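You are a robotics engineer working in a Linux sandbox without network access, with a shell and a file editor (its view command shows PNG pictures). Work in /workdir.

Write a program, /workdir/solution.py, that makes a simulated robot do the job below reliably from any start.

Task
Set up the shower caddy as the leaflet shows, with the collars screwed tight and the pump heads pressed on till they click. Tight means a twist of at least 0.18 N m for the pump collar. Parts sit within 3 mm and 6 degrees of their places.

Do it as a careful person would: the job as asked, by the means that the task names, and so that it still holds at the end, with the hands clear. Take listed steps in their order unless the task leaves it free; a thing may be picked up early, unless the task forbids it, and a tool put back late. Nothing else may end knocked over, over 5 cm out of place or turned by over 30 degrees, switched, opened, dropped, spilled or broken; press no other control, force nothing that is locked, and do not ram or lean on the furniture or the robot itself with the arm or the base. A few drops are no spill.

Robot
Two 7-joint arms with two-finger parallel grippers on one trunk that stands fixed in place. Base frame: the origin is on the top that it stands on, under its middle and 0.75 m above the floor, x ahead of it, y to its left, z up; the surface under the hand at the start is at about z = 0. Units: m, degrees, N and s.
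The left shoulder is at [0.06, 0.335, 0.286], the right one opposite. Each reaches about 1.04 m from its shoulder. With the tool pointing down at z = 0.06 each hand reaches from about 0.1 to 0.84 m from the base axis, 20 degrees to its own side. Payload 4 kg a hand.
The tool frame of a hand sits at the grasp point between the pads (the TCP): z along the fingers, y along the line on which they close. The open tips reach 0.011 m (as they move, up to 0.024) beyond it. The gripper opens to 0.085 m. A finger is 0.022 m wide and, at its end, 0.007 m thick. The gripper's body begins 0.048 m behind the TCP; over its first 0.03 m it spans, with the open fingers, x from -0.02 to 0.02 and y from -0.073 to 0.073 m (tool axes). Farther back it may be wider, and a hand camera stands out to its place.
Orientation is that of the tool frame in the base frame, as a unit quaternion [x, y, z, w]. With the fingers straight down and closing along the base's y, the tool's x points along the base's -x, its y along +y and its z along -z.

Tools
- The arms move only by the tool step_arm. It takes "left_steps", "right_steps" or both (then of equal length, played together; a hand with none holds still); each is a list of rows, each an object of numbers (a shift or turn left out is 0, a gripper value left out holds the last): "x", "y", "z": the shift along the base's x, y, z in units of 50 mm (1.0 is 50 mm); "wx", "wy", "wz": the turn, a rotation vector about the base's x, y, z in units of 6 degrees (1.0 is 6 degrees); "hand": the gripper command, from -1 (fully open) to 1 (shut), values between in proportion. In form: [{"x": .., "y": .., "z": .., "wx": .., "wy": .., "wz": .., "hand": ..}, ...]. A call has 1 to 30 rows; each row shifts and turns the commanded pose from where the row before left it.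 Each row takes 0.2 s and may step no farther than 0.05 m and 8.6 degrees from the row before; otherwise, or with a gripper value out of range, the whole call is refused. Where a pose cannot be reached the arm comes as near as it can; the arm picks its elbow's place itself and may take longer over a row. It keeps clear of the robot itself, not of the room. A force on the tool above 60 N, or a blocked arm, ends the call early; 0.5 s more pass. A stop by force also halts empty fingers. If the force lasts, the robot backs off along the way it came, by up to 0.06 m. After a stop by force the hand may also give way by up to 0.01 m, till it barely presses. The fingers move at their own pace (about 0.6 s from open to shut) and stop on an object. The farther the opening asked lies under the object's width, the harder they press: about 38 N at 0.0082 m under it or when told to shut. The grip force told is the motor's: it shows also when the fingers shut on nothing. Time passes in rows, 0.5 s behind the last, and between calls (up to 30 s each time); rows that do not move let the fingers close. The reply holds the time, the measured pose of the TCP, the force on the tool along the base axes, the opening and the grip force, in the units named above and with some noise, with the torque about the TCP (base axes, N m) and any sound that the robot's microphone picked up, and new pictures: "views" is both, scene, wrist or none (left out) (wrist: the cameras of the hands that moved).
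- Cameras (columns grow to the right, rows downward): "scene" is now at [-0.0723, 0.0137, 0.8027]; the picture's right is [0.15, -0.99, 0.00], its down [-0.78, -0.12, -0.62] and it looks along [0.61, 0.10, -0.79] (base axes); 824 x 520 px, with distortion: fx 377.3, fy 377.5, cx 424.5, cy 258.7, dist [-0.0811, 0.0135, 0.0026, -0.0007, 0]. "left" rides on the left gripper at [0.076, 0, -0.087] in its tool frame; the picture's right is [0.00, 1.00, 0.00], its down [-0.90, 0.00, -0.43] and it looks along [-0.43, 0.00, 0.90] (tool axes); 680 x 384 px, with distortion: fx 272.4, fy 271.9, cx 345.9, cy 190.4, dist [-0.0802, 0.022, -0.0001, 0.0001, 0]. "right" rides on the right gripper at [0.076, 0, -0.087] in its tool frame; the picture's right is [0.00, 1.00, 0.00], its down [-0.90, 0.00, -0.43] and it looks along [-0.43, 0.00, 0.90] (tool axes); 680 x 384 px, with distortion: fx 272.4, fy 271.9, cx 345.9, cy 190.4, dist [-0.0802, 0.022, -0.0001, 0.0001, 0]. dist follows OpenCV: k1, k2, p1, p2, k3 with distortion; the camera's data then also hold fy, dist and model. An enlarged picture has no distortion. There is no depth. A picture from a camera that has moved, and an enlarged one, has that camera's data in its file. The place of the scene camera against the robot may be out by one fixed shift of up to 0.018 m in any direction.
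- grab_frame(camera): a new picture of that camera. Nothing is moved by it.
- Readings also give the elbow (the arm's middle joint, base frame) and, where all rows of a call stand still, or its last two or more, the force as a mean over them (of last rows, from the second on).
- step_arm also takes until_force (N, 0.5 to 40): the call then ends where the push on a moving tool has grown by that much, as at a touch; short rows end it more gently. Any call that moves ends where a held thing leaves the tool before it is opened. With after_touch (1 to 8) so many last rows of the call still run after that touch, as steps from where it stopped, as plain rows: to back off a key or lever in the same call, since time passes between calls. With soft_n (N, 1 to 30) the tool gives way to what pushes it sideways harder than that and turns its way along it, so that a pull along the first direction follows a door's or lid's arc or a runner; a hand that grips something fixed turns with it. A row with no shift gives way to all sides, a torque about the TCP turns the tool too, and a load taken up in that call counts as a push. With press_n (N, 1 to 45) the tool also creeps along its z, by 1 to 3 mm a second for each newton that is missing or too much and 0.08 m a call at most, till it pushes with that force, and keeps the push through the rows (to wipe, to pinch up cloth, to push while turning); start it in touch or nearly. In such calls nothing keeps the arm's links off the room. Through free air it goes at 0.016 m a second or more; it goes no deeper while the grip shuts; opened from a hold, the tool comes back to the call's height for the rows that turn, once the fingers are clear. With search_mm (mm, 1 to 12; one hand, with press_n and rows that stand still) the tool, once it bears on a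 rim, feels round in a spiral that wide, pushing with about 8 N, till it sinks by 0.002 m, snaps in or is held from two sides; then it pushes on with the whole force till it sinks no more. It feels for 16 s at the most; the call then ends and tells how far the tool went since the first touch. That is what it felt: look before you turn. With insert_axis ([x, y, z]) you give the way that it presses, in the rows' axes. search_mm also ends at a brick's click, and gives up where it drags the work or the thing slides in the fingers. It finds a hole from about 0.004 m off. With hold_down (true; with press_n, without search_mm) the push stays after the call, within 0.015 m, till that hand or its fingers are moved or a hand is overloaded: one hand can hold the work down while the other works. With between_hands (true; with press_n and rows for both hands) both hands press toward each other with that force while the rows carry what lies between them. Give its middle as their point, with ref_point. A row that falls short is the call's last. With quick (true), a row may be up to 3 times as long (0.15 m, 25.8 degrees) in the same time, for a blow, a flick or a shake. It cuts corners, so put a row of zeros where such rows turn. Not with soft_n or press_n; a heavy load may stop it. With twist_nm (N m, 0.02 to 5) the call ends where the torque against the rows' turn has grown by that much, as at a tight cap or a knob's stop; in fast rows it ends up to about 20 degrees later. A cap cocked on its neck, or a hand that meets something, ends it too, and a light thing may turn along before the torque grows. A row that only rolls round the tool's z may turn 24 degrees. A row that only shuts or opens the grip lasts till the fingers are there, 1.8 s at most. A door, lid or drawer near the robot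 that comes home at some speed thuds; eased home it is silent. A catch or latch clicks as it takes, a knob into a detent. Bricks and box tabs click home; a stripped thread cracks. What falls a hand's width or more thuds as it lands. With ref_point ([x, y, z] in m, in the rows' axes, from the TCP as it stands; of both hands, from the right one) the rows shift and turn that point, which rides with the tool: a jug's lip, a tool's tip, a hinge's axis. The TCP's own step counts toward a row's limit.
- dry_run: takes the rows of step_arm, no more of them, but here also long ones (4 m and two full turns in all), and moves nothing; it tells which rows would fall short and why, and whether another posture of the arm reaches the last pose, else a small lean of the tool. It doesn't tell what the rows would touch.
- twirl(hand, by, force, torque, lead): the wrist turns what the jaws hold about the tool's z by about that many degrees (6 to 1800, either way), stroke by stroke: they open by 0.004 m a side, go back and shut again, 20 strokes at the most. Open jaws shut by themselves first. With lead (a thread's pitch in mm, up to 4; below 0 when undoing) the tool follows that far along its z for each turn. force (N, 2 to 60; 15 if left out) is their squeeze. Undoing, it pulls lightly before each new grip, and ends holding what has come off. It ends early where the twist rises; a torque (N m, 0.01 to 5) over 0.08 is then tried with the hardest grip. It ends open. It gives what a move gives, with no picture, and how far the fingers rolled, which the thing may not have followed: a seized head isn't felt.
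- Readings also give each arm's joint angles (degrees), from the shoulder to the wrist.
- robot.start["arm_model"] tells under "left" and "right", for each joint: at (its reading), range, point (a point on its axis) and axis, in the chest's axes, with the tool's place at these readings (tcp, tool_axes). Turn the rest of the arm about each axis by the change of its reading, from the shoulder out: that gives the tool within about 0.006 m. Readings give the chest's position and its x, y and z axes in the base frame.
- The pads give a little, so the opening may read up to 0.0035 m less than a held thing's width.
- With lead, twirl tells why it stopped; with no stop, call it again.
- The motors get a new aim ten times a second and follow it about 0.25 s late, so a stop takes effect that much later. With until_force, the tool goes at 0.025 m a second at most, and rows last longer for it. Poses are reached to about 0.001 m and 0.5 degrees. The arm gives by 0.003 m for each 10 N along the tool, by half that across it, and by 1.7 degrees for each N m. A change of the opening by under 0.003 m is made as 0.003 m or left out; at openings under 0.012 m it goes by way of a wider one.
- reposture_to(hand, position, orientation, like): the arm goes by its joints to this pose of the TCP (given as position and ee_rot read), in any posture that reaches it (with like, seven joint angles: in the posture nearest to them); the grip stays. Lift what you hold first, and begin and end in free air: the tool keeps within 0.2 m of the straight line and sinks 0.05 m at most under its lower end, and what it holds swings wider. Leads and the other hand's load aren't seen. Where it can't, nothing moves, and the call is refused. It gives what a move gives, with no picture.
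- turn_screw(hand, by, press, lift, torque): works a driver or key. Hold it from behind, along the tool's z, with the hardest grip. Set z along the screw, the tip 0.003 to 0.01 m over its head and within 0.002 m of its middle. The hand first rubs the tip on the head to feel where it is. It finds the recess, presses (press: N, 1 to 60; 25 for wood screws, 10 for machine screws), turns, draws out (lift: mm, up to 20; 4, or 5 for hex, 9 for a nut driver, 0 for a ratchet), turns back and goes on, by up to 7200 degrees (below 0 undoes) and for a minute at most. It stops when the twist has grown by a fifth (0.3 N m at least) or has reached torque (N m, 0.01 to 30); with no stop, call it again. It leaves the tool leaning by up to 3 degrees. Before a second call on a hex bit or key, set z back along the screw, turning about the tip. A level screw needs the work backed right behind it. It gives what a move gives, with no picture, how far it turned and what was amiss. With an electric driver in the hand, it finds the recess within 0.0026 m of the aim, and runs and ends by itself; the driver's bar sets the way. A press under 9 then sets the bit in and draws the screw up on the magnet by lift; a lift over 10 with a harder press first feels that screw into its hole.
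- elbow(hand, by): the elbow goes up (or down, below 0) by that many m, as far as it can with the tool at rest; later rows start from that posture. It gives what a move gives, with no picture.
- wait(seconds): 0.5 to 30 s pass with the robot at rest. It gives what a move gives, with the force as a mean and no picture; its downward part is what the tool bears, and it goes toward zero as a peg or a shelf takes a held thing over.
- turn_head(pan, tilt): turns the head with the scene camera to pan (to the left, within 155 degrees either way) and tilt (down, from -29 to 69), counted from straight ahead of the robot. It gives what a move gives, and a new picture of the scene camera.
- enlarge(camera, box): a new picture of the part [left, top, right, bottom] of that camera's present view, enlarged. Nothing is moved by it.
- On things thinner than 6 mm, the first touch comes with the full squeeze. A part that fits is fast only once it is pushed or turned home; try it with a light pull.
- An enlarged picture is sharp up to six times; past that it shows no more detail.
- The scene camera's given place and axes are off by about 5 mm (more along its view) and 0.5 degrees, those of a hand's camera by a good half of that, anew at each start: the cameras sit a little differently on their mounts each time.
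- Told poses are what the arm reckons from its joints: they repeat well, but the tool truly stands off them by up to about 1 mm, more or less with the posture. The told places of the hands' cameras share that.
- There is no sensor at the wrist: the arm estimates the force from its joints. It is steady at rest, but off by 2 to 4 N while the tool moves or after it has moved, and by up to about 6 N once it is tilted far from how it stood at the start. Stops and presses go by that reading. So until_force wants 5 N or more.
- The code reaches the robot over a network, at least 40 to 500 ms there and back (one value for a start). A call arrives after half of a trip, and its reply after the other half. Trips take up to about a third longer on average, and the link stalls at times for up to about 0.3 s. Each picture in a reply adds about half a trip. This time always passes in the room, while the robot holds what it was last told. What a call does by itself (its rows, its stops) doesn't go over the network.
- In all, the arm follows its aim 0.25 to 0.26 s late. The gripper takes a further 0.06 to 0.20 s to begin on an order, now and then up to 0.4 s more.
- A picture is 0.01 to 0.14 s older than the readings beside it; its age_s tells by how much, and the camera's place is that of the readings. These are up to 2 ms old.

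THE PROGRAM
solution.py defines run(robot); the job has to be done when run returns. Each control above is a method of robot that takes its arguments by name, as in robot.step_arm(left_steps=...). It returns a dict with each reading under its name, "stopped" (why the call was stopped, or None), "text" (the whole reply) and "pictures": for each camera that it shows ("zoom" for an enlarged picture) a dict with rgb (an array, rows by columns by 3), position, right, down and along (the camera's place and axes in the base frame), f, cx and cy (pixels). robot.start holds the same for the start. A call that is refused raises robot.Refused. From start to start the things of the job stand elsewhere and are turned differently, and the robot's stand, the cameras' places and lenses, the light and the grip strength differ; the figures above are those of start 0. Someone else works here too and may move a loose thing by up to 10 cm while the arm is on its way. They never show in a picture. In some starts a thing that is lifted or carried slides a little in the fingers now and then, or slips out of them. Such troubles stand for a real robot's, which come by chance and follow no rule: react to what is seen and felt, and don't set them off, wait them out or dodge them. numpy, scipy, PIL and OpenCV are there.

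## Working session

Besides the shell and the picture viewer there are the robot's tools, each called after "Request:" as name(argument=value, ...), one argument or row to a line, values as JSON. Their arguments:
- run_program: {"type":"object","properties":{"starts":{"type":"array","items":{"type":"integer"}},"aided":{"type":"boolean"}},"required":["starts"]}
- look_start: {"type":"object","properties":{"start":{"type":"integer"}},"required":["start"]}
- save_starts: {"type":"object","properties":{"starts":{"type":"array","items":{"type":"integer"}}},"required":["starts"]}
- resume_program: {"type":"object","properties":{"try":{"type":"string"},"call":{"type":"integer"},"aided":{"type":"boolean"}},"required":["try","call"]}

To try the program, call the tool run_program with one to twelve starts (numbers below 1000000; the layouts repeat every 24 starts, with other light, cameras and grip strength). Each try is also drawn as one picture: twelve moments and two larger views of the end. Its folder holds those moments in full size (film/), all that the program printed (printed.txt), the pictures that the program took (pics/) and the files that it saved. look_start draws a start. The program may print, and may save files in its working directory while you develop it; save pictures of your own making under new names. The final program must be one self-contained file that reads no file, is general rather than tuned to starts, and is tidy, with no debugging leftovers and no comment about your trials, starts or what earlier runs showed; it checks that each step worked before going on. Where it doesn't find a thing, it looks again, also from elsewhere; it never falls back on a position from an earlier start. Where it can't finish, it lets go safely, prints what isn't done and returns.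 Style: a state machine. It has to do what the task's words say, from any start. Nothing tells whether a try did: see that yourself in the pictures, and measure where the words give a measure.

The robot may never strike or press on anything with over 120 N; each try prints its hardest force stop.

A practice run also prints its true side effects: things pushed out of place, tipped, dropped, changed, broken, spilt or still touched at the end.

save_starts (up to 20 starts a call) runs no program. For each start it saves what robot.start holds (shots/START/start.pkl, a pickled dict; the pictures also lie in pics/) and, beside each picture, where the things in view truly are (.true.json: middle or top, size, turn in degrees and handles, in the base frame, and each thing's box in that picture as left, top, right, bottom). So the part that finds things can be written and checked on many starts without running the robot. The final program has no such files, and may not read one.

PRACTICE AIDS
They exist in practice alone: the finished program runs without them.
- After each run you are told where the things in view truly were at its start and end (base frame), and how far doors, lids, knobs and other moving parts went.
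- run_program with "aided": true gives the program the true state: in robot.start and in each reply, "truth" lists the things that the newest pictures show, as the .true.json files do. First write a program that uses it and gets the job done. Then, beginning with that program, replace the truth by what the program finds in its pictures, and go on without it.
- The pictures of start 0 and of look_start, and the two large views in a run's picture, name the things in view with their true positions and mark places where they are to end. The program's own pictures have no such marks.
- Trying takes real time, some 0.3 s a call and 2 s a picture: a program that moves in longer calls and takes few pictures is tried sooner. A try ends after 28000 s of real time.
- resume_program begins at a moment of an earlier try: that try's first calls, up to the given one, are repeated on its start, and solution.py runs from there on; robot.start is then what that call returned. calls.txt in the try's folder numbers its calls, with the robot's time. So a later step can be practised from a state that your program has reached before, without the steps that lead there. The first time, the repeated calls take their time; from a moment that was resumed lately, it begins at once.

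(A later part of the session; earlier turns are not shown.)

Request:
run_program(
  starts=[120,121,122,123,124,125,129],
  aided=false,
)

```text
start 120: the program ran to its end; ended at 1559 s after 693 calls; force stops 0; side effects: none; picture: runs/039_start120/film.png
truly, at the start (base frame, m): shower caddy middle [0.527, -0.036, 0.015], turned -23.0 degrees; refill bottle middle [0.706, -0.312, 0.068], turned 131.0 degrees; pump tube middle [0.268, 0.071, 0.084], turned 132.0 degrees; name plate middle [0.689, -0.223, 0.021], turned 135.0 degrees; refill bottle middle [0.612, -0.276, 0.068], turned -129.0 degrees; pump tube middle [0.217, 0.127, 0.084], turned 132.0 degrees; name plate middle [0.795, -0.329, 0.021], turned 135.0 degrees; refill bottle middle [0.8, -0.489, 0.025], turned -45.0 degrees; pump tube middle [0.167, 0.182, 0.084], turned 132.0 degrees; name plate middle [0.742, -0.276, 0.021], turned 135.0 degrees; drip dish middle [0.913, -0.277, 0.022], turned -102.0 degrees; soap grid middle [0.803, -0.209, 0.02], turned 135.0 degrees; olive soap middle [0.75, -0.156, 0.023], turned 135.0 degrees; hand brush middle [0.363, 0.257, 0.054], turned 132.0 degrees; pump collar middle [0.316, 0.114, 0.019], turned 132.0 degrees; pump head middle [0.368, 0.161, 0.032], turned 132.0 degrees
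truly, at the end (base frame, m): shower caddy middle [0.527, -0.036, 0.015], turned -23.0 degrees; refill bottle middle [0.415, 0.028, 0.064], turned 68.0 degrees; pump tube middle [0.414, 0.027, 0.086], turned 159.0 degrees; name plate middle [0.396, -0.02, 0.035], turned 157.0 degrees; refill bottle middle [0.484, -0.002, 0.064], turned -112.0 degrees; pump tube middle [0.485, -0.001, 0.086], turned 143.0 degrees; name plate middle [0.464, -0.048, 0.035], turned 157.0 degrees; refill bottle middle [0.554, -0.031, 0.064], turned 67.0 degrees; pump tube middle [0.553, -0.031, 0.086], turned 143.0 degrees; name plate middle [0.533, -0.078, 0.035], turned 157.0 degrees; drip dish middle [0.645, -0.086, 0.033], turned -23.0 degrees; soap grid middle [0.645, -0.085, 0.045], turned 157.0 degrees; olive soap middle [0.645, -0.086, 0.063], turned 157.0 degrees; hand brush middle [0.6, -0.05, 0.052], turned -23.0 degrees; pump collar middle [0.415, 0.028, 0.115], turned 73.0 degrees; pump head middle [0.41, 0.018, 0.155], turned -22.0 degrees
teal bottle: the right arm was stopped: stopped in row 5 (right hand): the held thing left the tool; the commanded pose is now the measured one
teal plate: it does not sit in its place
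soap: it is off the middle
soap: it does not sit in its place
soap: it is off the middle
the caddy is set up

start 121: the program ran to its end; ended at 1184 s after 506 calls; force stops 0; side effects: none; picture: runs/039_start121/film.png
truly, at the start (base frame, m): shower caddy middle [0.487, 0.007, 0.015], turned -175.0 degrees; refill bottle middle [0.405, -0.37, 0.068], turned 90.0 degrees; pump tube middle [0.396, 0.202, 0.084], turned 90.0 degrees; name plate middle [0.48, -0.295, 0.021], turned 90.0 degrees; refill bottle middle [0.371, -0.282, 0.068], turned -25.0 degrees; pump tube middle [0.396, 0.277, 0.084], turned 90.0 degrees; name plate middle [0.48, -0.445, 0.021], turned 90.0 degrees; refill bottle middle [0.337, -0.467, 0.062], turned 12.0 degrees; pump tube middle [0.396, 0.352, 0.084], turned 90.0 degrees; name plate middle [0.48, -0.37, 0.021], turned 90.0 degrees; drip dish middle [0.599, -0.473, 0.023], turned -116.0 degrees; soap grid middle [0.57, -0.365, 0.02], turned 90.0 degrees; olive soap middle [0.609, -0.26, 0.023], turned 144.0 degrees; hand brush middle [0.61, 0.239, 0.054], turned 139.0 degrees; pump collar middle [0.626, 0.389, 0.015], turned -158.0 degrees; pump head middle [0.531, 0.202, 0.032], turned 90.0 degrees
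truly, at the end (base frame, m): shower caddy middle [0.486, 0.007, 0.015], turned -175.0 degrees; refill bottle middle [0.615, 0.003, 0.064], turned 96.0 degrees; pump tube middle [0.615, 0.003, 0.086], turned 67.0 degrees; name plate middle [0.61, 0.054, 0.035], turned 5.0 degrees; refill bottle middle [0.54, -0.003, 0.064], turned 6.0 degrees; pump tube middle [0.54, -0.003, 0.086], turned 67.0 degrees; name plate middle [0.536, 0.048, 0.035], turned -175.0 degrees; refill bottle middle [0.465, -0.01, 0.064], turned 5.0 degrees; pump tube middle [0.466, -0.01, 0.086], turned 52.0 degrees; name plate middle [0.461, 0.041, 0.035], turned -175.0 degrees; drip dish middle [0.359, -0.004, 0.033], turned 5.0 degrees; soap grid middle [0.359, -0.003, 0.045], turned -175.0 degrees; olive soap middle [0.359, -0.005, 0.063], turned -175.0 degrees; hand brush middle [0.415, -0.014, 0.052], turned 6.0 degrees; pump collar middle [0.615, 0.003, 0.115], turned 151.0 degrees; pump head middle [0.465, 0.001, 0.155], turned -175.0 degrees
collar: it is not where it was
soap: it is off the middle
the caddy is set up

start 122: the program ran to its end; ended at 1293 s after 518 calls; force stops 0; side effects: none; picture: runs/039_start122/film.png
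truly, at the start (base frame, m): shower caddy middle [0.487, -0.096, 0.015], turned 179.0 degrees; refill bottle middle [0.405, -0.37, 0.068], turned 90.0 degrees; pump tube middle [0.405, 0.195, 0.084], turned 90.0 degrees; name plate middle [0.48, -0.295, 0.021], turned 90.0 degrees; refill bottle middle [0.426, -0.187, 0.043], turned 169.0 degrees; pump tube middle [0.405, 0.27, 0.084], turned 90.0 degrees; name plate middle [0.48, -0.445, 0.021], turned 90.0 degrees; refill bottle middle [0.458, -0.543, 0.025], turned 133.0 degrees; pump tube middle [0.405, 0.345, 0.084], turned 90.0 degrees; name plate middle [0.48, -0.37, 0.021], turned 90.0 degrees; drip dish middle [0.628, -0.483, 0.023], turned -138.0 degrees; soap grid middle [0.605, -0.372, 0.02], turned -11.0 degrees; olive soap middle [0.532, -0.256, 0.023], turned 86.0 degrees; hand brush middle [0.595, 0.323, 0.054], turned 178.0 degrees; pump collar middle [0.623, 0.167, 0.019], turned -106.0 degrees; pump head middle [0.54, 0.195, 0.032], turned 90.0 degrees
truly, at the end (base frame, m): shower caddy middle [0.486, -0.096, 0.015], turned 179.0 degrees; refill bottle middle [0.614, -0.112, 0.064], turned 89.0 degrees; pump tube middle [0.614, -0.112, 0.086], turned 53.0 degrees; name plate middle [0.615, -0.062, 0.035], turned 179.0 degrees; refill bottle middle [0.539, -0.112, 0.064], turned 90.0 degrees; pump tube middle [0.539, -0.112, 0.086], turned 60.0 degrees; name plate middle [0.54, -0.061, 0.035], turned 179.0 degrees; refill bottle middle [0.464, -0.111, 0.064], turned 90.0 degrees; pump tube middle [0.463, -0.111, 0.086], turned 44.0 degrees; name plate middle [0.465, -0.06, 0.035], turned 179.0 degrees; drip dish middle [0.357, -0.095, 0.033], turned -1.0 degrees; soap grid middle [0.357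, -0.094, 0.045], turned -1.0 degrees; olive soap middle [0.357, -0.094, 0.063], turned 179.0 degrees; hand brush middle [0.412, -0.11, 0.052], turned -2.0 degrees; pump collar middle [0.539, -0.112, 0.115], turned -163.0 degrees; pump head middle [0.614, -0.102, 0.155], turned -179.0 degrees
dish: the right arm was stopped: stopped in row 6 (right hand): the held thing left the tool; the commanded pose is now the measured one
the caddy is set up

start 123: the program ran to its end; ended at 1564 s after 573 calls; force stops 0; side effects: none; picture: runs/039_start123/film.png
truly, at the start (base frame, m): shower caddy middle [0.495, -0.1, 0.015], turned -14.0 degrees; refill bottle middle [0.407, -0.378, 0.068], turned 92.0 degrees; pump tube middle [0.405, 0.195, 0.084], turned 90.0 degrees; name plate middle [0.48, -0.301, 0.021], turned 92.0 degrees; refill bottle middle [0.406, -0.264, 0.068], turned 131.0 degrees; pump tube middle [0.405, 0.27, 0.084], turned 90.0 degrees; name plate middle [0.484, -0.451, 0.021], turned 92.0 degrees; refill bottle middle [0.375, -0.478, 0.068], turned 27.0 degrees; pump tube middle [0.405, 0.345, 0.084], turned 90.0 degrees; name plate middle [0.482, -0.376, 0.021], turned 92.0 degrees; drip dish middle [0.606, -0.494, 0.021], turned 110.0 degrees; soap grid middle [0.602, -0.371, 0.02], turned -175.0 degrees; olive soap middle [0.632, -0.28, 0.023], turned 86.0 degrees; hand brush middle [0.347, 0.266, 0.044], turned -131.0 degrees; pump collar middle [0.615, 0.162, 0.019], turned -147.0 degrees; pump head middle [0.54, 0.195, 0.032], turned 90.0 degrees
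truly, at the end (base frame, m): shower caddy middle [0.495, -0.1, 0.015], turned -14.0 degrees; refill bottle middle [0.374, -0.056, 0.064], turned 166.0 degrees; pump tube middle [0.375, -0.055, 0.086], turned 80.0 degrees; name plate middle [0.48, -0.301, 0.021], turned 92.0 degrees; refill bottle middle [0.447, -0.074, 0.064], turned 77.0 degrees; pump tube middle [0.447, -0.074, 0.086], turned 61.0 degrees; name plate middle [0.484, -0.451, 0.021], turned 92.0 degrees; refill bottle middle [0.52, -0.091, 0.064], turned 78.0 degrees; pump tube middle [0.52, -0.09, 0.086], turned 35.0 degrees; name plate middle [0.482, -0.376, 0.021], turned 92.0 degrees; drip dish middle [0.606, -0.494, 0.021], turned 110.0 degrees; soap grid middle [0.602, -0.371, 0.02], turned -175.0 degrees; olive soap middle [0.632, -0.28, 0.023], turned 86.0 degrees; hand brush middle [0.347, 0.266, 0.044], turned -131.0 degrees; pump collar middle [0.374, -0.056, 0.115], turned -173.0 degrees; pump head middle [0.444, -0.085, 0.155], turned -13.0 degrees
head: the left arm was stopped: stopped in row 13 (left hand): the held thing left the tool; the commanded pose is now the measured one
head: there is no way to it from where the arms stood
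head: there is no way to move it
head: there is no way to it from where the arms stood
head: there is no way to move it
head: there is no way to it from where the arms stood
head: there is no way to move it
head: there is no way to it from where the arms stood
head: there is no way to move it
head: there is no way to it from where the arms stood
head: there is no way to move it
head: there is no way to it from where the arms stood
head: there is no way to move it
head: there is no way to it from where the arms stood
not done: head, teal plate, purple plate, orange plate, dish, grid, soap, brush

start 124: the program ran to its end; ended at 3308 s after 1235 calls; force stops 2, the hardest at 77 N; side effects: none; picture: runs/039_start124/film.png
truly, at the start (base frame, m): shower caddy middle [0.524, -0.098, 0.015], turned 98.0 degrees; refill bottle middle [0.424, -0.406, 0.068], turned -124.0 degrees; pump tube middle [0.412, 0.152, 0.084], turned 88.0 degrees; name plate middle [0.48, -0.345, 0.021], turned 90.0 degrees; refill bottle middle [0.398, -0.319, 0.068], turned -143.0 degrees; pump tube middle [0.415, 0.227, 0.084], turned 88.0 degrees; name plate middle [0.48, -0.495, 0.021], turned 90.0 degrees; refill bottle middle [0.409, -0.61, 0.025], turned 14.0 degrees; pump tube middle [0.417, 0.302, 0.084], turned 88.0 degrees; name plate middle [0.48, -0.42, 0.021], turned 90.0 degrees; drip dish middle [0.55, -0.511, 0.023], turned 56.0 degrees; soap grid middle [0.57, -0.415, 0.02], turned 90.0 degrees; olive soap middle [0.62, -0.326, 0.023], turned -120.0 degrees; hand brush middle [0.619, 0.32, 0.054], turned 132.0 degrees; pump collar middle [0.477, 0.149, 0.019], turned 88.0 degrees; pump head middle [0.547, 0.146, 0.032], turned 88.0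 degrees
truly, at the end (base frame, m): shower caddy middle [0.527, -0.126, 0.015], turned 98.0 degrees; refill bottle middle [0.531, -0.256, 0.064], turned 8.0 degrees; pump tube middle [0.252, 0.256, 0.084], turned 81.0 degrees; name plate middle [0.48, -0.345, 0.021], turned 90.0 degrees; refill bottle middle [0.52, -0.181, 0.064], turned -81.0 degrees; pump tube middle [0.268, 0.329, 0.084], turned 106.0 degrees; name plate middle [0.48, -0.495, 0.021], turned 90.0 degrees; refill bottle middle [0.195, 0.402, 0.037], turned 72.0 degrees; pump tube middle [0.286, 0.401, 0.084], turned 42.0 degrees; name plate middle [0.48, -0.42, 0.021], turned 90.0 degrees; drip dish middle [0.55, -0.511, 0.023], turned 56.0 degrees; soap grid middle [0.57, -0.415, 0.02], turned 90.0 degrees; olive soap middle [0.62, -0.326, 0.023], turned -120.0 degrees; hand brush middle [0.446, 0.466, 0.016], turned -129.0 degrees; pump collar middle [0.317, 0.243, 0.019], turned 77.0 degrees; pump head middle [0.383, 0.226, 0.032], turned 77.0 degrees
orange bottle: it does not show in the fingers as it should
orange bottle: it does not show in the fingers as it should
orange bottle: it does not show in the fingers as it should
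orange bottle: it does not show in the fingers as it should
orange bottle: it had to be put down
teal bottle: it does not sit in its place
orange bottle: the right arm was stopped: stopped in row 7 (right hand): the force on the tool passed its limit at 63 N (the readings are from after the stop); the commanded pose is now the measured one
orange bottle: it is not where it was
orange bottle: the left arm was stopped: stopped in row 12 (left hand): the force on the tool passed its limit at 77 N (the readings are from after the stop); the commanded pose is now the measured one
orange bottle: it is not where it was
orange bottle: the fingers met something on the way
orange bottle: the fingers met something on the way
orange bottle: the fingers met something on the way
orange bottle: the fingers met something on the way
not done: orange bottle, tube, tube, tube, collar, collar, collar, head, head, head, teal plate, purple plate, orange plate, dish, grid, soap, brush

start 125: the program ran to its end; ended at 3880 s after 1729 calls; force stops 0; side effects: none; picture: runs/039_start125/film.png
truly, at the start (base frame, m): shower caddy middle [0.577, -0.014, 0.015], turned -39.0 degrees; refill bottle middle [0.687, -0.305, 0.068], turned -172.0 degrees; pump tube middle [0.293, 0.084, 0.084], turned 134.0 degrees; name plate middle [0.689, -0.223, 0.021], turned 135.0 degrees; refill bottle middle [0.625, -0.236, 0.068], turned 132.0 degrees; pump tube middle [0.241, 0.138, 0.084], turned 134.0 degrees; name plate middle [0.795, -0.329, 0.021], turned 135.0 degrees; refill bottle middle [0.74, -0.427, 0.068], turned 6.0 degrees; pump tube middle [0.189, 0.192, 0.084], turned 134.0 degrees; name plate middle [0.742, -0.276, 0.021], turned 135.0 degrees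; drip dish middle [0.859, -0.265, 0.023], turned 135.0 degrees; soap grid middle [0.803, -0.209, 0.02], turned 135.0 degrees; olive soap middle [0.75, -0.156, 0.023], turned 135.0 degrees; hand brush middle [0.327, 0.359, 0.054], turned -29.0 degrees; pump collar middle [0.342, 0.096, 0.019], turned 134.0 degrees; pump head middle [0.391, 0.178, 0.032], turned 134.0 degrees
truly, at the end (base frame, m): shower caddy middle [0.577, -0.014, 0.015], turned -39.0 degrees; refill bottle middle [0.487, 0.079, 0.064], turned -129.0 degrees; pump tube middle [0.487, 0.079, 0.086], turned 127.0 degrees; name plate middle [0.689, -0.223, 0.021], turned 135.0 degrees; refill bottle middle [0.546, 0.031, 0.064], turned 51.0 degrees; pump tube middle [0.546, 0.031, 0.086], turned 94.0 degrees; name plate middle [0.795, -0.329, 0.021], turned 135.0 degrees; refill bottle middle [0.603, -0.017, 0.064], turned -38.0 degrees; pump tube middle [0.604, -0.016, 0.086], turned 72.0 degrees; name plate middle [0.742, -0.276, 0.021], turned 135.0 degrees; drip dish middle [0.859, -0.265, 0.023], turned 135.0 degrees; soap grid middle [0.803, -0.209, 0.02], turned 135.0 degrees; olive soap middle [0.75, -0.156, 0.023], turned 135.0 degrees; hand brush middle [0.326, 0.359, 0.054], turned -29.0 degrees; pump collar middle [0.603, -0.017, 0.115], turned 13.0 degrees; pump head middle [0.389, -0.03, 0.009], turned -97.0 degrees
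head: it does not sit in its place
head: there is no way to it from where the arms stood
head: there is no way to move it
head: there is no way to it from where the arms stood
head: it had to be slid along
head: it is not to be found
head: it is not to be found
head: it is not to be found
head: there is no way to it from where the arms stood
head: there is no way to move it
head: it is not to be found
head: it is not to be found
head: it is not to be found
head: it is not to be found
not done: head, teal plate, purple plate, orange plate, dish, grid, soap, brush

start 129: the program ran to its end; ended at 2254 s after 811 calls; force stops 0; side effects: none; picture: runs/039_start129/film.png
truly, at the start (base frame, m): shower caddy middle [0.481, -0.153, 0.015], turned 59.0 degrees; refill bottle middle [0.607, -0.424, 0.068], turned -137.0 degrees; pump tube middle [0.422, 0.114, 0.084], turned 83.0 degrees; name plate middle [0.481, -0.395, 0.021], turned 88.0 degrees; refill bottle middle [0.406, -0.392, 0.068], turned 88.0 degrees; pump tube middle [0.422, 0.189, 0.084], turned 96.0 degrees; name plate middle [0.476, -0.545, 0.021], turned 88.0 degrees; refill bottle middle [0.395, -0.573, 0.068], turned 119.0 degrees; pump tube middle [0.422, 0.264, 0.084], turned 101.0 degrees; name plate middle [0.479, -0.47, 0.021], turned 88.0 degrees; drip dish middle [0.543, -0.592, 0.022], turned 176.0 degrees; soap grid middle [0.626, -0.517, 0.02], turned 172.0 degrees; olive soap middle [0.525, -0.386, 0.023], turned 176.0 degrees; hand brush middle [0.473, 0.167, 0.021], turned 5.0 degrees; pump collar middle [0.616, 0.29, 0.019], turned -33.0 degrees; pump head middle [0.558, 0.112, 0.032], turned 81.0 degrees
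truly, at the end (base frame, m): shower caddy middle [0.48, -0.154, 0.015], turned 59.0 degrees; refill bottle middle [0.402, -0.255, 0.064], turned -121.0 degrees; pump tube middle [0.401, -0.256, 0.086], turned 54.0 degrees; name plate middle [0.445, -0.282, 0.035], turned 59.0 degrees; refill bottle middle [0.44, -0.191, 0.064], turned 150.0 degrees; pump tube middle [0.44, -0.192, 0.086], turned 49.0 degrees; name plate middle [0.484, -0.217, 0.035], turned 59.0 degrees; refill bottle middle [0.479, -0.127, 0.064], turned -121.0 degrees; pump tube middle [0.479, -0.127, 0.086], turned 71.0 degrees; name plate middle [0.523, -0.153, 0.035], turned 59.0 degrees; drip dish middle [0.546, -0.044, 0.033], turned -121.0 degrees; soap grid middle [0.546, -0.044, 0.045], turned -121.0 degrees; olive soap middle [0.545, -0.045, 0.063], turned -121.0 degrees; hand brush middle [0.505, -0.084, 0.052], turned -121.0 degrees; pump collar middle [0.402, -0.255, 0.115], turned -106.0 degrees; pump head middle [0.41, -0.261, 0.155], turned 59.0 degrees
collar: there is no way to it from where the arms stood
collar: the left arm was stopped: stopped in row 3 (left hand): the held thing left the tool; the commanded pose is now the measured one
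soap: it is off the middle
brush: there is no way to it from where the arms stood
brush: it had to be slid along
the caddy is set up
```

```bash
cd /workdir
ls runs/039_start124 runs/039_start124/film; ls runs/039_start124/pics | wc -l; wc -l src/*.py; ls dev; cat build.sh; cat dev/hook.py; df -h /workdir | tail -1; nproc; free -g
```

```text
runs/039_start124:
calls.txt
film
film.png
pics
printed.txt
solution.py

runs/039_start124/film:
00_0s.png
01_83s.png
02_273s.png
03_518s.png
04_846s.png
05_1280s.png
06_1638s.png
07_2165s.png
08_2373s.png
09_2631s.png
10_2946s.png
11_3308s.png
1230
   291 src/a_geometry.py
   295 src/b_models.py
   281 src/c_vision.py
   395 src/d_search.py
   185 src/e_robot.py
   508 src/f_planning.py
   342 src/g_world.py
   588 src/h_job.py
  2885 total
after.py
base.py
brief.sh
ctx.sh
d1.py
d2.py
d3.py
d4.py
d5.py
d6.py
data.py
drop.py
ends.py
final.py
hook.py
m1.py
m2.py
m3.py
m4.py
m5.py
m6.py
offline.py
only.py
p1.py
p2.py
p20.py
p21.py
p3.py
p4.py
p5.py
probe_lib.py
replay.py
resume.py
scen.py
slide.py
stop.py
stop2.py
sum.sh
t1.py
t2.py
t3.py
t4.py
t5.py
t6.py
t7.py
tools.py
unused.py
#!/bin/bash
# ./build.sh final | dev [extra.py]
cd /workdir
if [ "$1" = final ]; then cat src/*.py > solution.py; else cat src/*.py $2 dev/hook.py > solution.py; fi
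python3 -m py_compile solution.py && wc -l solution.py


# ---- development logging (not part of the final program)
import pickle as _pickle, time as _time, traceback as _tb
_LOG = open('log.txt', 'w'); _REC = []; _ST = dict(n=0, t=0, truth=None, t0=_time.time())
def _log(*a):
    print(f"[{_ST['n']} {_ST['t']:.0f}s]", *a, file=_LOG, flush=True)
def _p(p):
    return 'None' if p is None else f"{(p[:3,3]*1000).round(1).tolist()} y{heading(p[:3,0]):.1f} t{angle_between(p[:3,2],Z):.1f}"
def _r(v, k=1): return np.round(v, k).tolist()
class _Spy:
    def __init__(s, robot): s._r = robot; s.start = robot.start; s.Refused = robot.Refused
    def __getattr__(s, name):
        f = getattr(s._r, name)
        def call(**k):
            try: r = f(**k)
            except s._r.Refused as e:
                _log('REFUSED', name, e); raise
            _ST['last'] = r; _ST['n'] += 1; _ST['t'] = r.get('t', _ST['t'])
            for pic in r.get('pictures', {}).values(): pic['n'] = _ST['n']
            if r.get('truth'): _ST['truth'] = r['truth']
            extra = [l for l in r['text'].split('\n') if l and not l.startswith(('t:', 'left_', 'right_', 'chest', 'head pan', 'truth', 'left joints allow', 'right joints allow', 'stops so far'))] if name not in ('enlarge', 'grab_frame', 'turn_head') else []
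            if r.get('stopped') or extra or name in ('elbow', 'reposture_to'):
                h = k.get('hand') or ('left' if 'left_steps' in k else 'right')
                _log('   ', name, h, {a: b for a, b in k.items() if not a.endswith('steps') and a not in ('hand', 'position', 'orientation', 'like')}, '|'.join(extra).replace('the force on the tool changed by as much as was asked; the commanded pose now lies on the row\'s line, as far along', 'FORCE')[:600], 'F', r.get(h + '_ft_force'), 'w', r.get(h + '_width'))
            return r
        return call
_rd = Arm.read
def _read(s, reply):
    _rd(s, reply); s.force, s.moment = np.array(reply[s.name + '_ft_force']), np.array(reply[s.name + '_moment'])
Arm.read = _read
_view_init = View.__init__
def _vi(s, picture, camera, robot=Solids()):
    _view_init(s, picture, camera, robot); s.n = picture.get('n', 0)
    if s.n: _REC.append(('view', s.n, {k: v for k, v in picture.items() if k != 'rgb'}, robot.poses, robot.halves, robot.rounds, camera.mount, camera.table, id(camera), _ST['truth'], camera.slop))
View.__init__ = _vi
def _wrap(cls, name, after):
    f = getattr(cls, name)
    def g(s, *a, **k):
        t = _time.time(); r = f(s, *a, **k); after(s, r, _time.time() - t, *a, **k); return r
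    g.__name__ = name; setattr(cls, name, g)
def _truth(thing, pose=None):
    if not _ST['truth'] or thing.pose is None: return ''
    m = apply(thing.pose if pose is None else pose, thing.shape.middle)
    c = [t for t in _ST['truth'] if thing.name.split()[-1] == t['name'].split()[-1] and norm(np.array(t['centre']) - m) < 0.03]
    return f" TRUE{_r((np.array(c[0]['centre']) - m) * 1000)} t{c[0].get('tilt')} y{c[0].get('yaw')}" if c else ''
def _world(w): return [(t.name, None if t.pose is None else t.pose.copy()) for t in w.fixtures + w.parts]
def _sight(w, f, dt, thing, views, *a, **k):
    if 'quiet' in _ST: return _ST['quiet'].append(f)
    if thing.name == 'caddy' and a[0][0] == 5 and f.support < _ST['near'] + 0.08: return
    _ST['near'] = f.support
    d = difference(f.pose, thing.pose); sol = solids_of(w.others(thing))
    each = '/'.join('%.2f:%.1f' % edge_support(thing.shape, f.pose, [v], sol) for v in views)
    _log(f'  sight {thing.name} #{[v.n for v in views]} d{_r(d[:3]*1000)} r{_r(np.degrees(d[3:]))} p{f.support:.2f} ({each}) c{f.colour:.2f}{"" if f.fits else " UNFIT"}' + _truth(thing, f.pose))
    for v in views: _REC.append(('sight', v.n, thing.name, thing.pose.copy(), f.pose, [(t.name, t.pose.copy()) for t in w.others(thing)], a, k, [v.n for v in views]))
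_wrap(World, 'sight', _sight)
_wrap(World, 'note', lambda w, r, dt, part, f: _log(f'  note {part.name}', f and f'{_p(f.pose)} p{f.support:.2f} c{f.colour:.2f} s{f.score:.2f}' + _truth(part)))
_wrap(World, 'look', lambda w, r, dt, m, *a, **k: _log(f'  look {_r(m,2)} #{w.views and w.views[-1].n} eye {w.views and _r(w.views[-1].eye,2)} {dt:.0f}s'))
def _fix(w, r, dt):
    for t in w.fixtures: _log('  fixture', t.name, _p(t.pose), _truth(t))
    for c in [a.camera for a in w.rig.arms] + [w.rig.scene]: d = difference(c.mount, np.eye(4)); _log('  mount', _r(d[:3] * 1000), _r(np.degrees(d[3:]), 2))
_wrap(World, 'find_fixture', lambda w, f, dt, t, *a: _log(f'  fixfind {t.name}', f and f'{_p(f.pose)} p{f.support:.2f} {dt:.0f}s'))
_wrap(World, 'seek', lambda w, r, dt, part, *a: _log(f'  SOUGHT {part.name} {r} {dt:.0f}s'))
_wrap(Arm, 'step', lambda a, r, dt, rows, **k: k.get('until_force') == 12 and _log('  step', len(rows), _p(a.tool), 'F', a.force, 'M', a.moment, 'w', a.width))
_wrap(World, 'survey_fixtures', _fix); _wrap(World, 'survey_parts', _fix)
_wrap(Arm, 'feel', lambda a, r, dt, *x, **k: _log(f'  feel met={r} tool {_p(a.tool)} part {_p(a.load.pose) if a.load else ""} F{_r(a.force)}'))
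_wrap(Arm, 'grip', lambda a, r, dt, o: _log(f'  grip {o} w={a.width}'))
_wrap(Arm, 'push_down', lambda a, r, dt, *x, **k: _log(f'  push {x} {k} tool {_p(a.tool)} part {_p(a.load.pose) if a.load else ""} F{_r(a.force)}'))
_sl = World.fit_load
def _sight_load(w, arm, views, *a):
    _ST['quiet'] = []; before = arm.hold.copy(); part = arm.load; p0 = part.pose.copy(); f = _sl(w, arm, views, *a); q = _ST.pop('quiet')
    lo = q[-1]; dl = difference(inverse(arm.tool) @ lo.pose, before); sol = solids_of(w.others(part))
    each = '/'.join('%.2f:%.1f' % edge_support(part.shape, f.pose, [v], sol) for v in views)
    _log(f'  held {part.name} #{[v.n for v in views]} firm p{q[0].support:.2f} loose p{lo.support:.2f} {_r(dl[:3]*1000)} {_r(np.degrees(dl[3:]))} {"SLID" if f is lo else "firm"} ({each})' + _truth(part, f.pose))
    for v in views: _REC.append(('sight', v.n, part.name, p0, f.pose, [(t.name, t.pose.copy()) for t in w.others(part)], (), dict(tool=arm.tool.copy(), width=arm.width), [v.n for v in views]))
    return f
World.fit_load = _sight_load
def _mv(p):
    return f'{p.arm.name} cost {p.cost:.1f} lean {angle_between(p.take.grip.tool[:3,2],-Z):.0f} w {p.take.grip.width*1000:.0f} open {p.take.opening}/{p.leave.opening if p.leave else "PICKUP"}' + (' THEN ' + _mv(p.then) if p.then else '')
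def _state(name):
    f = getattr(Job, name)
    def g(s):
        w = s.world; _ST['job'] = s
        _REC.append(('state', _ST['n'], name, _world(w), [(a.tool, a.joints, a.width) for a in s.rig.arms], w.table and w.table.sides, _ST.setdefault('all', list(s.steps)).index(s.step),
                     dict(sure=[t.sure for t in w.parts], steps=[(t.part and w.parts.index(t.part), t.fast, t.done) for t in _ST['all']], last=[t.last for t in w.parts], mounts=[(c.mount.copy(), c.table) for c in [s.rig.scene] + [a.camera for a in s.rig.arms]],
                          loads=[(a.load and w.parts.index(a.load), a.hold, a.held_width) for a in s.rig.arms])))
        if name not in ('choose', 'find', 'plan', 'approach', 'grasp', 'carry', 'align', 'lower', 'push', 'release', 'check'): _log('STATE', name)
        t = _time.process_time()
        try: r = f(s)
        except (Setback, ValueError) as e:
            _log('SETBACK', s.step.kind.name, 'in', name, ':', e if isinstance(e, Setback) else _tb.format_exc()); _pickle.dump(_REC, open('rec.pkl', 'wb')); raise
        if name == 'plan' and r in (State.APPROACH, State.CARRY):
            _log(f'== {s.part.name} {_mv(s.move)} from {_p(s.part.pose)} cpu {_time.process_time()-t:.0f}s real {_time.time()-_ST["t0"]:.0f}s')
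        return r
    g.__name__ = name; setattr(Job, name, g)
for _n in State:
    if _n is not State.DONE: _state(_n.name.lower())
_run = run
def run(robot):
    _REC.append(('start', {k: v for k, v in robot.start.items()}))
    try: _run(_Spy(robot))
    except BaseException:
        _log(_tb.format_exc()); print(_tb.format_exc()[-400:])
    finally:
        _log('END real', round(_time.time() - _ST['t0']), 'cpu', round(_time.process_time()), 'MB', __import__('resource').getrusage(0).ru_maxrss // 1024)
        _pickle.dump(_REC, open('rec.pkl', 'wb'))
/dev/vda        252G  9.2G   72G  12% /
2
               total        used        free      shared  buff/cache   available
Mem:               3           0           3           0           0           3
Swap:              0           0           0
```

View /workdir/runs/039_start124/film.png

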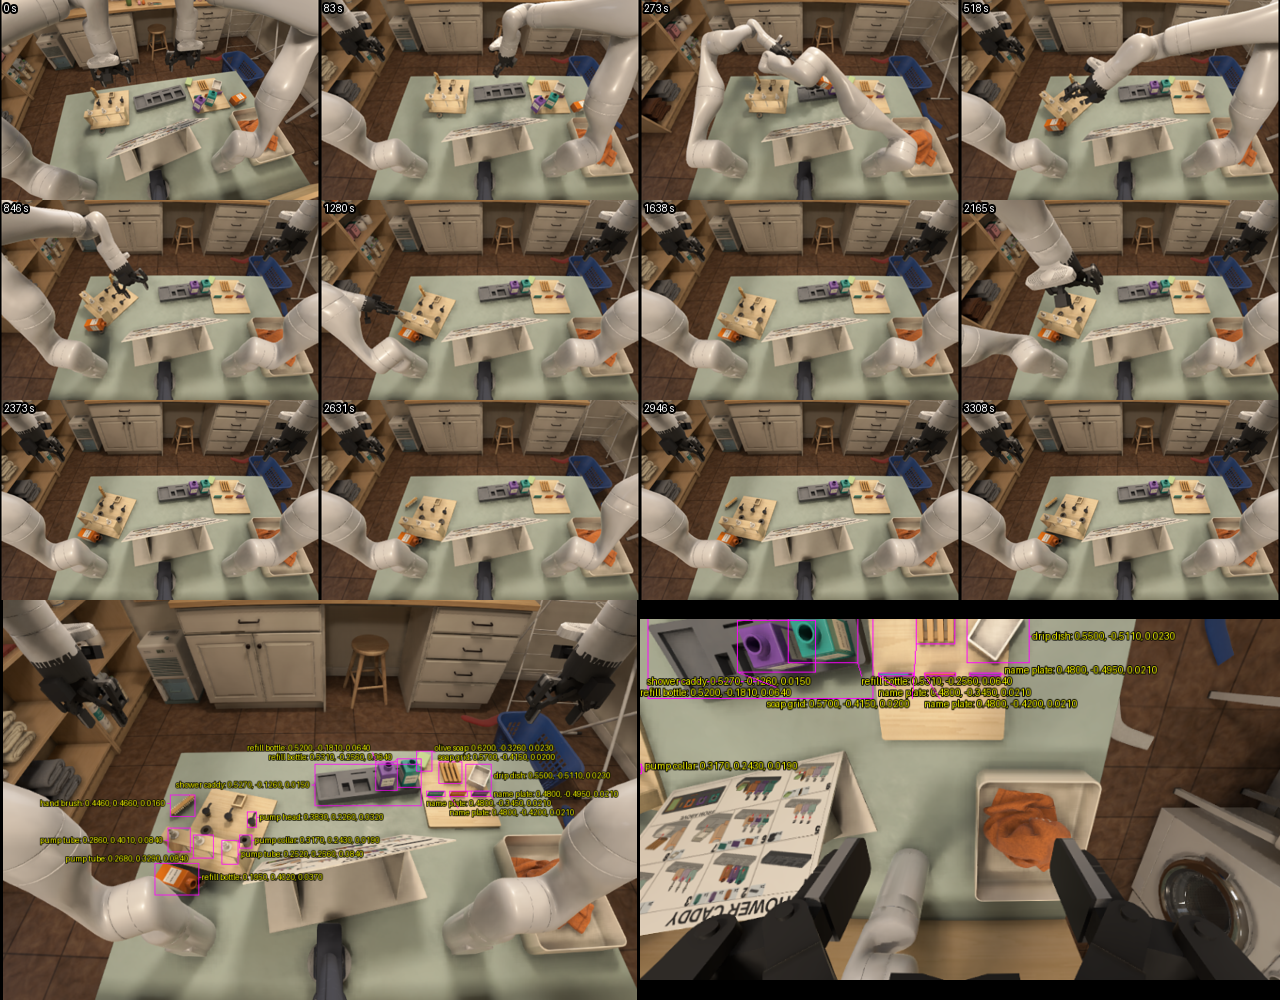

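```bash
cd /workdir && sed -n 1,330p src/h_job.py
```

```text
# -------------------------------------------------------------------- the job

POCKET_FLOOR = 8.0
THREAD = 9.2 * MM  # how far a collar sinks as it is screwed on
CLICK = 4.5 * MM  # how far a pump head sinks as it clicks on
TWIST = 0.33  # N m: well over what counts as tight
NUDGE = 0.044  # how far a thing that is no part of the job may be shifted
TRIES = 12  # setbacks that one step may have


class State(enum.Enum):
    SURVEY = enum.auto()  # find everything and correct the cameras
    CHOOSE = enum.auto()  # turn to the leaflet's next step
    FIND = enum.auto()  # make sure of a part for it
    PLAN = enum.auto()  # pick arm, grip and way
    DRAG = enum.auto()  # slide a part that no hand can take
    APPROACH = enum.auto()  # go to the part and see that it is there
    GRASP = enum.auto()
    CARRY = enum.auto()
    OFFER = enum.auto()  # hold the part out for the other hand
    ALIGN = enum.auto()  # measure the part in the fingers against its seat
    LOWER = enum.auto()
    PUSH = enum.auto()  # a pump head, till it clicks or slides in the fingers
    RELEASE = enum.auto()
    CENTRE = enum.auto()  # see that a part which nothing guides lies in the middle of its place
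    CHECK = enum.auto()  # see that the part sits
    TIGHTEN = enum.auto()  # a collar
    PRESS = enum.auto()  # a pump head that has not clicked, with the fingertips
    TURN = enum.auto()  # a pump head, till its nozzle points to the slots
    SET_DOWN = enum.auto()  # put a part on the table, to take it anew or to have it out of the way
    RECOVER = enum.auto()  # see what the hands still hold
    TAKE_STOCK = enum.auto()  # see what a mishap has moved, and find every part that is missing
    UNCOVER = enum.auto()  # shift the leaflet's stand a little if it lies toppled and a part is missing
    INSPECT = enum.auto()  # look over the whole caddy
    FINISH = enum.auto()
    DONE = enum.auto()


@dataclass(eq=False)
class Step:
    """One line of the leaflet, for one part."""
    kind: Kind
    seat: np.ndarray  # in the caddy's frame
    entry: float  # from this far above the place where it is let go, the part goes straight down
    slack: float  # it has gone in once it is this near to that place
    guide: "Step" = None  # the earlier step whose part it has to meet
    drop: float = 0.0  # how far above its seat it is let go
    fastening: State = None  # what brings it down from there, if it does not fall by itself
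    free: bool = False  # its seat has no rim
    part: Thing = None  # once one sits there
    fast: bool = False  # screwed tight or clicked on
    miss: np.ndarray = 0.0  # by how much it has come to rest beside where it was aimed
    done: bool = False
    flawed: bool = False  # its part does not seem to sit right, but can't be taken out again
    tries: int = 0

    @property
    def rest(self):
        """Where its part should be once it is let go, in the caddy's frame."""
        return raised(self.seat, self.drop if self.fastening and not self.fast else 0)


def leaflet_steps(kinds):
    bottles = [Step(kinds[colour + " bottle"], at(x, ROW_Y, POCKET_FLOOR), 0.031, 0.010)
               for colour, x in zip(ORDER, BOTTLE_X)]
    tubes = [Step(kinds["tube"], bottle.seat @ at(z=111.4), 0.108, 0.008, bottle) for bottle in bottles]
    collars = [Step(kinds["collar"], bottle.seat @ at(z=97.5), 0.048, 0.004, bottle, THREAD, State.TIGHTEN)
               for bottle in bottles]
    heads = [Step(kinds["head"], bottle.seat @ at(z=136.5, yaw=-90), 0.0145, 0.0049, bottle, CLICK, State.PRESS)
             for bottle in bottles]
    plates = [Step(kinds[colour + " plate"], at(x, SLOT_Y, 18), 0.016, 0.004, drop=0.005)
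              for colour, x in zip(ORDER, BOTTLE_X)]
    dish = Step(kinds["dish"], at(DISH_X, 0, 22), 0.017, 0.004)
    grid = Step(kinds["grid"], dish.seat @ at(z=15), 0.016, 0.004, dish)
    soap = Step(kinds["soap"], grid.seat @ at(z=15), 0.012, 0.012, grid, free=True)
    brush = Step(kinds["brush"], at(BRUSH_X, ROW_Y, POCKET_FLOOR), 0.031, 0.010)
    return bottles + tubes + collars + heads + plates + [dish, grid, soap, brush]


class Job:
    """The state machine. Each state is the method of its name, which returns the next state or raises a Setback."""

    def __init__(self, robot):
        self.rig, self.kinds = Rig(robot), make_kinds()
        self.steps = leaflet_steps(self.kinds)
        self.world = World(self.rig, [Thing(step.kind.name, step.kind.shape) for step in self.steps])
        self.step = self.steps[0]
        self.part = self.move = self.slide = None
        self.given = None  # the station at which a hand holds the part out
        self.target = None  # the pose at which the part is let go
        self.fumbles = 0  # setbacks since a part was last taken
        self.surveyed = self.uncovered = self.inspected = self.disturbed = self.given_up = False

    @property
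    def holder(self):
        return next((arm for arm in self.rig.arms if arm.load), None)

    @property
    def loose_parts(self):
        held = [arm.load for arm in self.rig.arms]
        return [part for part in self.world.parts if part not in self.world.placed and part not in held]

    @property
    def seat(self):
        return self.world.caddy.pose @ self.step.seat

    @property
    def resting_pose(self):
        return self.world.caddy.pose @ self.step.rest

    def covered(self, step):
        """Whether a later step's part already sits on this one's."""
        return any(other.part and norm((other.seat - step.seat)[:2, 3]) < MM
                   for other in self.steps[self.steps.index(step) + 1:])

    def after(self, setback):
        """The state that follows a setback."""
        print(f"{self.step.kind.name}: {setback}")
        self.step.tries += 1
        self.fumbles += 1
        if self.step.tries > TRIES + 3:
            return State.DONE
        self.given_up, self.inspected = self.step.tries > TRIES, False
        self.disturbed |= isinstance(setback, Mishap) or self.step.tries % 3 == 0
        return State.RECOVER if self.surveyed else State.FINISH if self.given_up else State.SURVEY

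    def survey(self):
        for arm in self.rig.arms:
            arm.straight(raised(arm.tool, 0.40 - arm.tool[2, 3]))
        for arm in self.rig.arms:
            arm.reposture(arm.home)
        self.world.survey_fixtures()
        self.world.survey_parts()
        self.surveyed, self.disturbed = True, not all(part.sure for part in self.world.parts)
        return State.TAKE_STOCK if self.disturbed else State.CHOOSE

    def choose(self):
        open_steps = [step for step in self.steps if not step.done]
        if not open_steps:
            return State.FINISH if self.inspected else State.INSPECT
        self.step = open_steps[0]
        return State.CHECK if self.step.part else State.FIND

    def seek(self, part):
        seats = [self.world.caddy.pose @ step.rest for step in self.steps if step.kind.name == part.name and not step.part]
        return self.world.seek(part, seats)

    def find(self):
        step = self.step
        loose = [part for part in self.loose_parts if part.name == step.kind.name]
        if not any(part.sure for part in loose):
            if not self.seek(min(loose, key=lambda part: (part.pose is None, part.last is None))):
                raise Setback("it is not to be found")
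        for part in loose:
            if part.sure and not step.free and self.verdict(part.pose):
                step.part = part
                self.world.placed.append(part)
                return State.CHECK
        return State.PLAN

    def held_station(self):
        """The station at which the holding arm now is."""
        arm = self.holder
        return in_air(arm, Grip(inverse(arm.hold), arm.width, 0).measured(arm.load.shape), arm.tool)

    def moves_in_hand(self, poses, entry):
        """Plans that bring the held part to one of some poses."""
        take, part = self.held_station(), self.holder.load
        leaves = Stations(self.world.space(take.arm, part), [take.grip], poses, entry, 0.008)
        return [Plan(leave.cost, part, take.grip.tool, take, leave) for leave in leaves.each_pose()]

    def in_the_way(self):
        """The loose parts that lie where the step's part has to go in."""
        step = self.step
        sweep = apply(raised(self.seat, np.linspace(0, step.drop + step.entry, 8)), step.kind.shape.cloud).reshape(-1, 3)
        return [part for part in self.loose_parts if part.sure and part.solids.distances(sweep).min() < 2 * MM]

    def plan(self):
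        step, kind, arms, holder, blockers = self.step, self.step.kind, self.rig.arms, self.holder, self.in_the_way()
        if holder and (blockers or holder.load.name != kind.name):
            return State.SET_DOWN
        parts = [holder.load] if holder else blockers or [p for p in self.loose_parts if p.sure and p.name == kind.name]
        wanted = [part for part in parts if part.name == kind.name and len(blockers) < 2]
        goals, whim = raised(self.seat, step.drop) @ kind.symmetries, 0.3 * step.tries
        spaces = {part: {arm: self.world.space(arm, part) for arm in arms} for part in parts}
        takes, leaves = {}, {}
        for part, arm in itertools.product(parts, arms):
            takes[part, arm] = self.kinds[part.name].takes(spaces[part][arm], part.pose)
            leaves[part, arm] = Stations(spaces[part][arm], kind.grips, goals, step.entry, 0.008)

        def each_take(part):
            return [self.held_station()] if holder else [take for arm in arms for take in takes[part, arm].each_grip()]

        def direct():
            if holder:
                return self.moves_in_hand(goals, step.entry)
            return heapq.merge(*(transfers(part, takes[part, arm], leaves[part, arm], whim, 0.3 * arm.parked)
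                                 for part, arm in itertools.product(wanted, arms)))

        def by_both_hands():
            for part in wanted:
                last = [leave for arm in arms for leave in leaves[part, arm].each_grip()]
                yield from hand_overs(part, kind, each_take(part), last, spaces[part], whim)

        def by_the_table():
            yield from sorted(Plan(take.cost + whim * RANDOM.exponential(), part, inverse(part.pose) @ take.tool, take)
                              for part in parts if not holder for take in each_take(part))

        for move in itertools.chain(*(itertools.islice(way(), 25) for way in (direct, by_both_hands, by_the_table))):
            if rehearse(move, spaces[move.part]):
                self.move, self.part = move, move.part
                return State.CARRY if holder else State.APPROACH
        if holder:
            return State.SET_DOWN
        if not all(arm.parked for arm in arms):
            self.world.park_both()
            raise Setback("there is no way to it from where the arms stood")
        for self.part in parts:
            self.slide = next(drags(self.part, self.kinds[self.part.name], spaces[self.part], self.world.table), None)
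            if self.slide:
                return State.DRAG
        for part in parts:
            part.sure = False
        raise Setback("there is no way to move it")

    def confirm(self, arm):
        """See that the part is still where it was, and measure its pose."""
        part, world = self.part, self.world
        world.views = self.rig.stereo(arm, dome(part.middle, 1.2 * part.shape.radius + 0.01))
        flat = not self.holder and np.abs(part.pose[2, :3]).max() > 0.9999
        doubt = (2, 2, 0.3, 0.5, 0.5, 3) if flat else (2, 2, 1, 2, 2, 3)
        finding = world.sight(part, world.views, doubt, ringed(part.pose, 4 * MM), np.eye(3))
        if finding.fits:
            part.pose = finding.pose
            world.check_way_up(part, world.views)
        elif not self.holder:
            part.lose()
            raise Mishap("it is not where it was")

    def drag(self):
        (arm, first, last), part = self.slide, self.part
        if not self.world.travel(arm, raised(first, 0.025), SHUT, tries=200):
            raise Setback("there is no way to it")
        self.confirm(arm)
        part.sure, self.world.views = False, []
        if arm.feel(raised(first, -0.016), -Z):
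            shift = (last - first)[:3, 3]
            arm.step(as_rows(arm.tool, paced(arm.tool, shifted(arm.tool, shift), stride=0.004)),
                     press_n=10, insert_axis=[0, 0, -1])
            part.pose = shifted(part.pose, (arm.tool - first)[:3, 3] * (1, 1, 0))
        part.last = part.pose
        arm.straight(raised(arm.tool, 0.028), 0.015)
        raise Mishap("it had to be slid along")

    def approach(self):
        move = self.move
        if not self.world.travel(move.arm, backed(self.part.pose @ move.grasp, move.take.back), move.take.opening, 200):
            raise Setback("there is no way to it")
        self.confirm(move.arm)
        return State.GRASP

    def grasp(self):
        move, part, giver = self.move, self.part, self.holder
        arm, take, tool = move.arm, move.take, part.pose @ move.grasp
        self.world.views = []
        met = arm.feel(tool, tool[:3, 2], force=8) and arm.error(tool) > 0.004
        if not met and not giver and take.grip.depth < 4 * MM:  # a flat thing: the fingertips go down to what it lies on
            arm.feel(raised(tool, -0.005), -Z)
        if not met:
            arm.grip(0)
        if met or not -4.5 * MM < arm.width - take.grip.width < 2.5 * MM:
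            arm.grip(take.opening)
            arm.straight(backed(tool, take.back), 0.015)
            part.sure = bool(giver)
            raise Mishap("the fingers met something on the way") if met else Setback("the fingers missed it")
        planned = inverse(move.grasp)  # the pads centre the part and square it; the rest stays as it was
        arm.load, arm.hold = part, nudged(planned, difference(inverse(arm.tool) @ part.pose, planned) * (1, 0, 1, 0, 1, 0))
        arm.held_width, self.fumbles, self.inspected = arm.width, 0, False
        if giver:
            self.let_go(giver, self.given)
            self.world.park(giver)
        else:
            arm.straight(raised(arm.tool, take.rise), 0.015)
        return State.CARRY if move.leave else State.SET_DOWN

    def let_go(self, arm, station):
        arm.load = None
        arm.grip(station.opening)
        arm.straight(backed(arm.tool, station.back), 0.02)
        self.world.views = []

    def carry(self):
        move, arm = self.move, self.move.arm
        if not self.world.travel(arm, raised(move.goal @ inverse(arm.hold), move.leave.rise), tries=200):
            raise Setback("there is no way to carry it")
        return State.OFFER if move.then else State.ALIGN

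    def offer(self):
        arm, part = self.move.arm, self.part
        views = self.rig.stereo(arm, dome(part.middle, 1.2 * part.shape.radius + 0.01))
        self.world.sight_load(arm, views, self.step.kind.wobble, self.fumbles > 0)
        self.given, self.move = self.move.leave, self.move.then
        return State.APPROACH

    def seen_seat(self, views):
        """The seat as some pictures show it: over the part that has to be met, or midway to it for a free part."""
        step, world = self.step, self.world
        world.track_caddy(views)
        if not step.guide:
            return self.seat
        guide = world.sight(step.guide.part, views, (1, 1, 0.3, 0.1, 0.1, 0.5))
        if guide.seen > 0.3 and guide.colour < -0.2 and not guide.fits:
            raise Mishap("the part that it goes on is not in its place")
        return shifted(self.seat, (guide.pose - step.guide.part.pose)[:3, 3] * (1, 1, 0) / (2 if step.free else 1))

    def align(self):
        arm, step, part, world = self.move.arm, self.step, self.part, self.world
        symmetry = inverse(raised(self.seat, step.drop)) @ self.move.goal
        for wary in (self.fumbles > 0, False, False):
            views = self.rig.stereo(arm, np.vstack([apply(part.pose, part.shape.hull),
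                                                    dome(apply(self.seat, part.shape.middle), part.shape.radius + 0.025)]))
            if world.sight_load(arm, views, step.kind.wobble, wary).support < 0.25:
                raise Setback("it does not show in the fingers as it should")
            self.target = shifted(self.seen_seat(views[:1]), step.drop * Z - step.miss) @ symmetry
            tool = self.target @ inverse(arm.hold)
            if arm.error(raised(tool, step.entry)) < 4 * MM:
                break
            space = world.space(arm, part)
```

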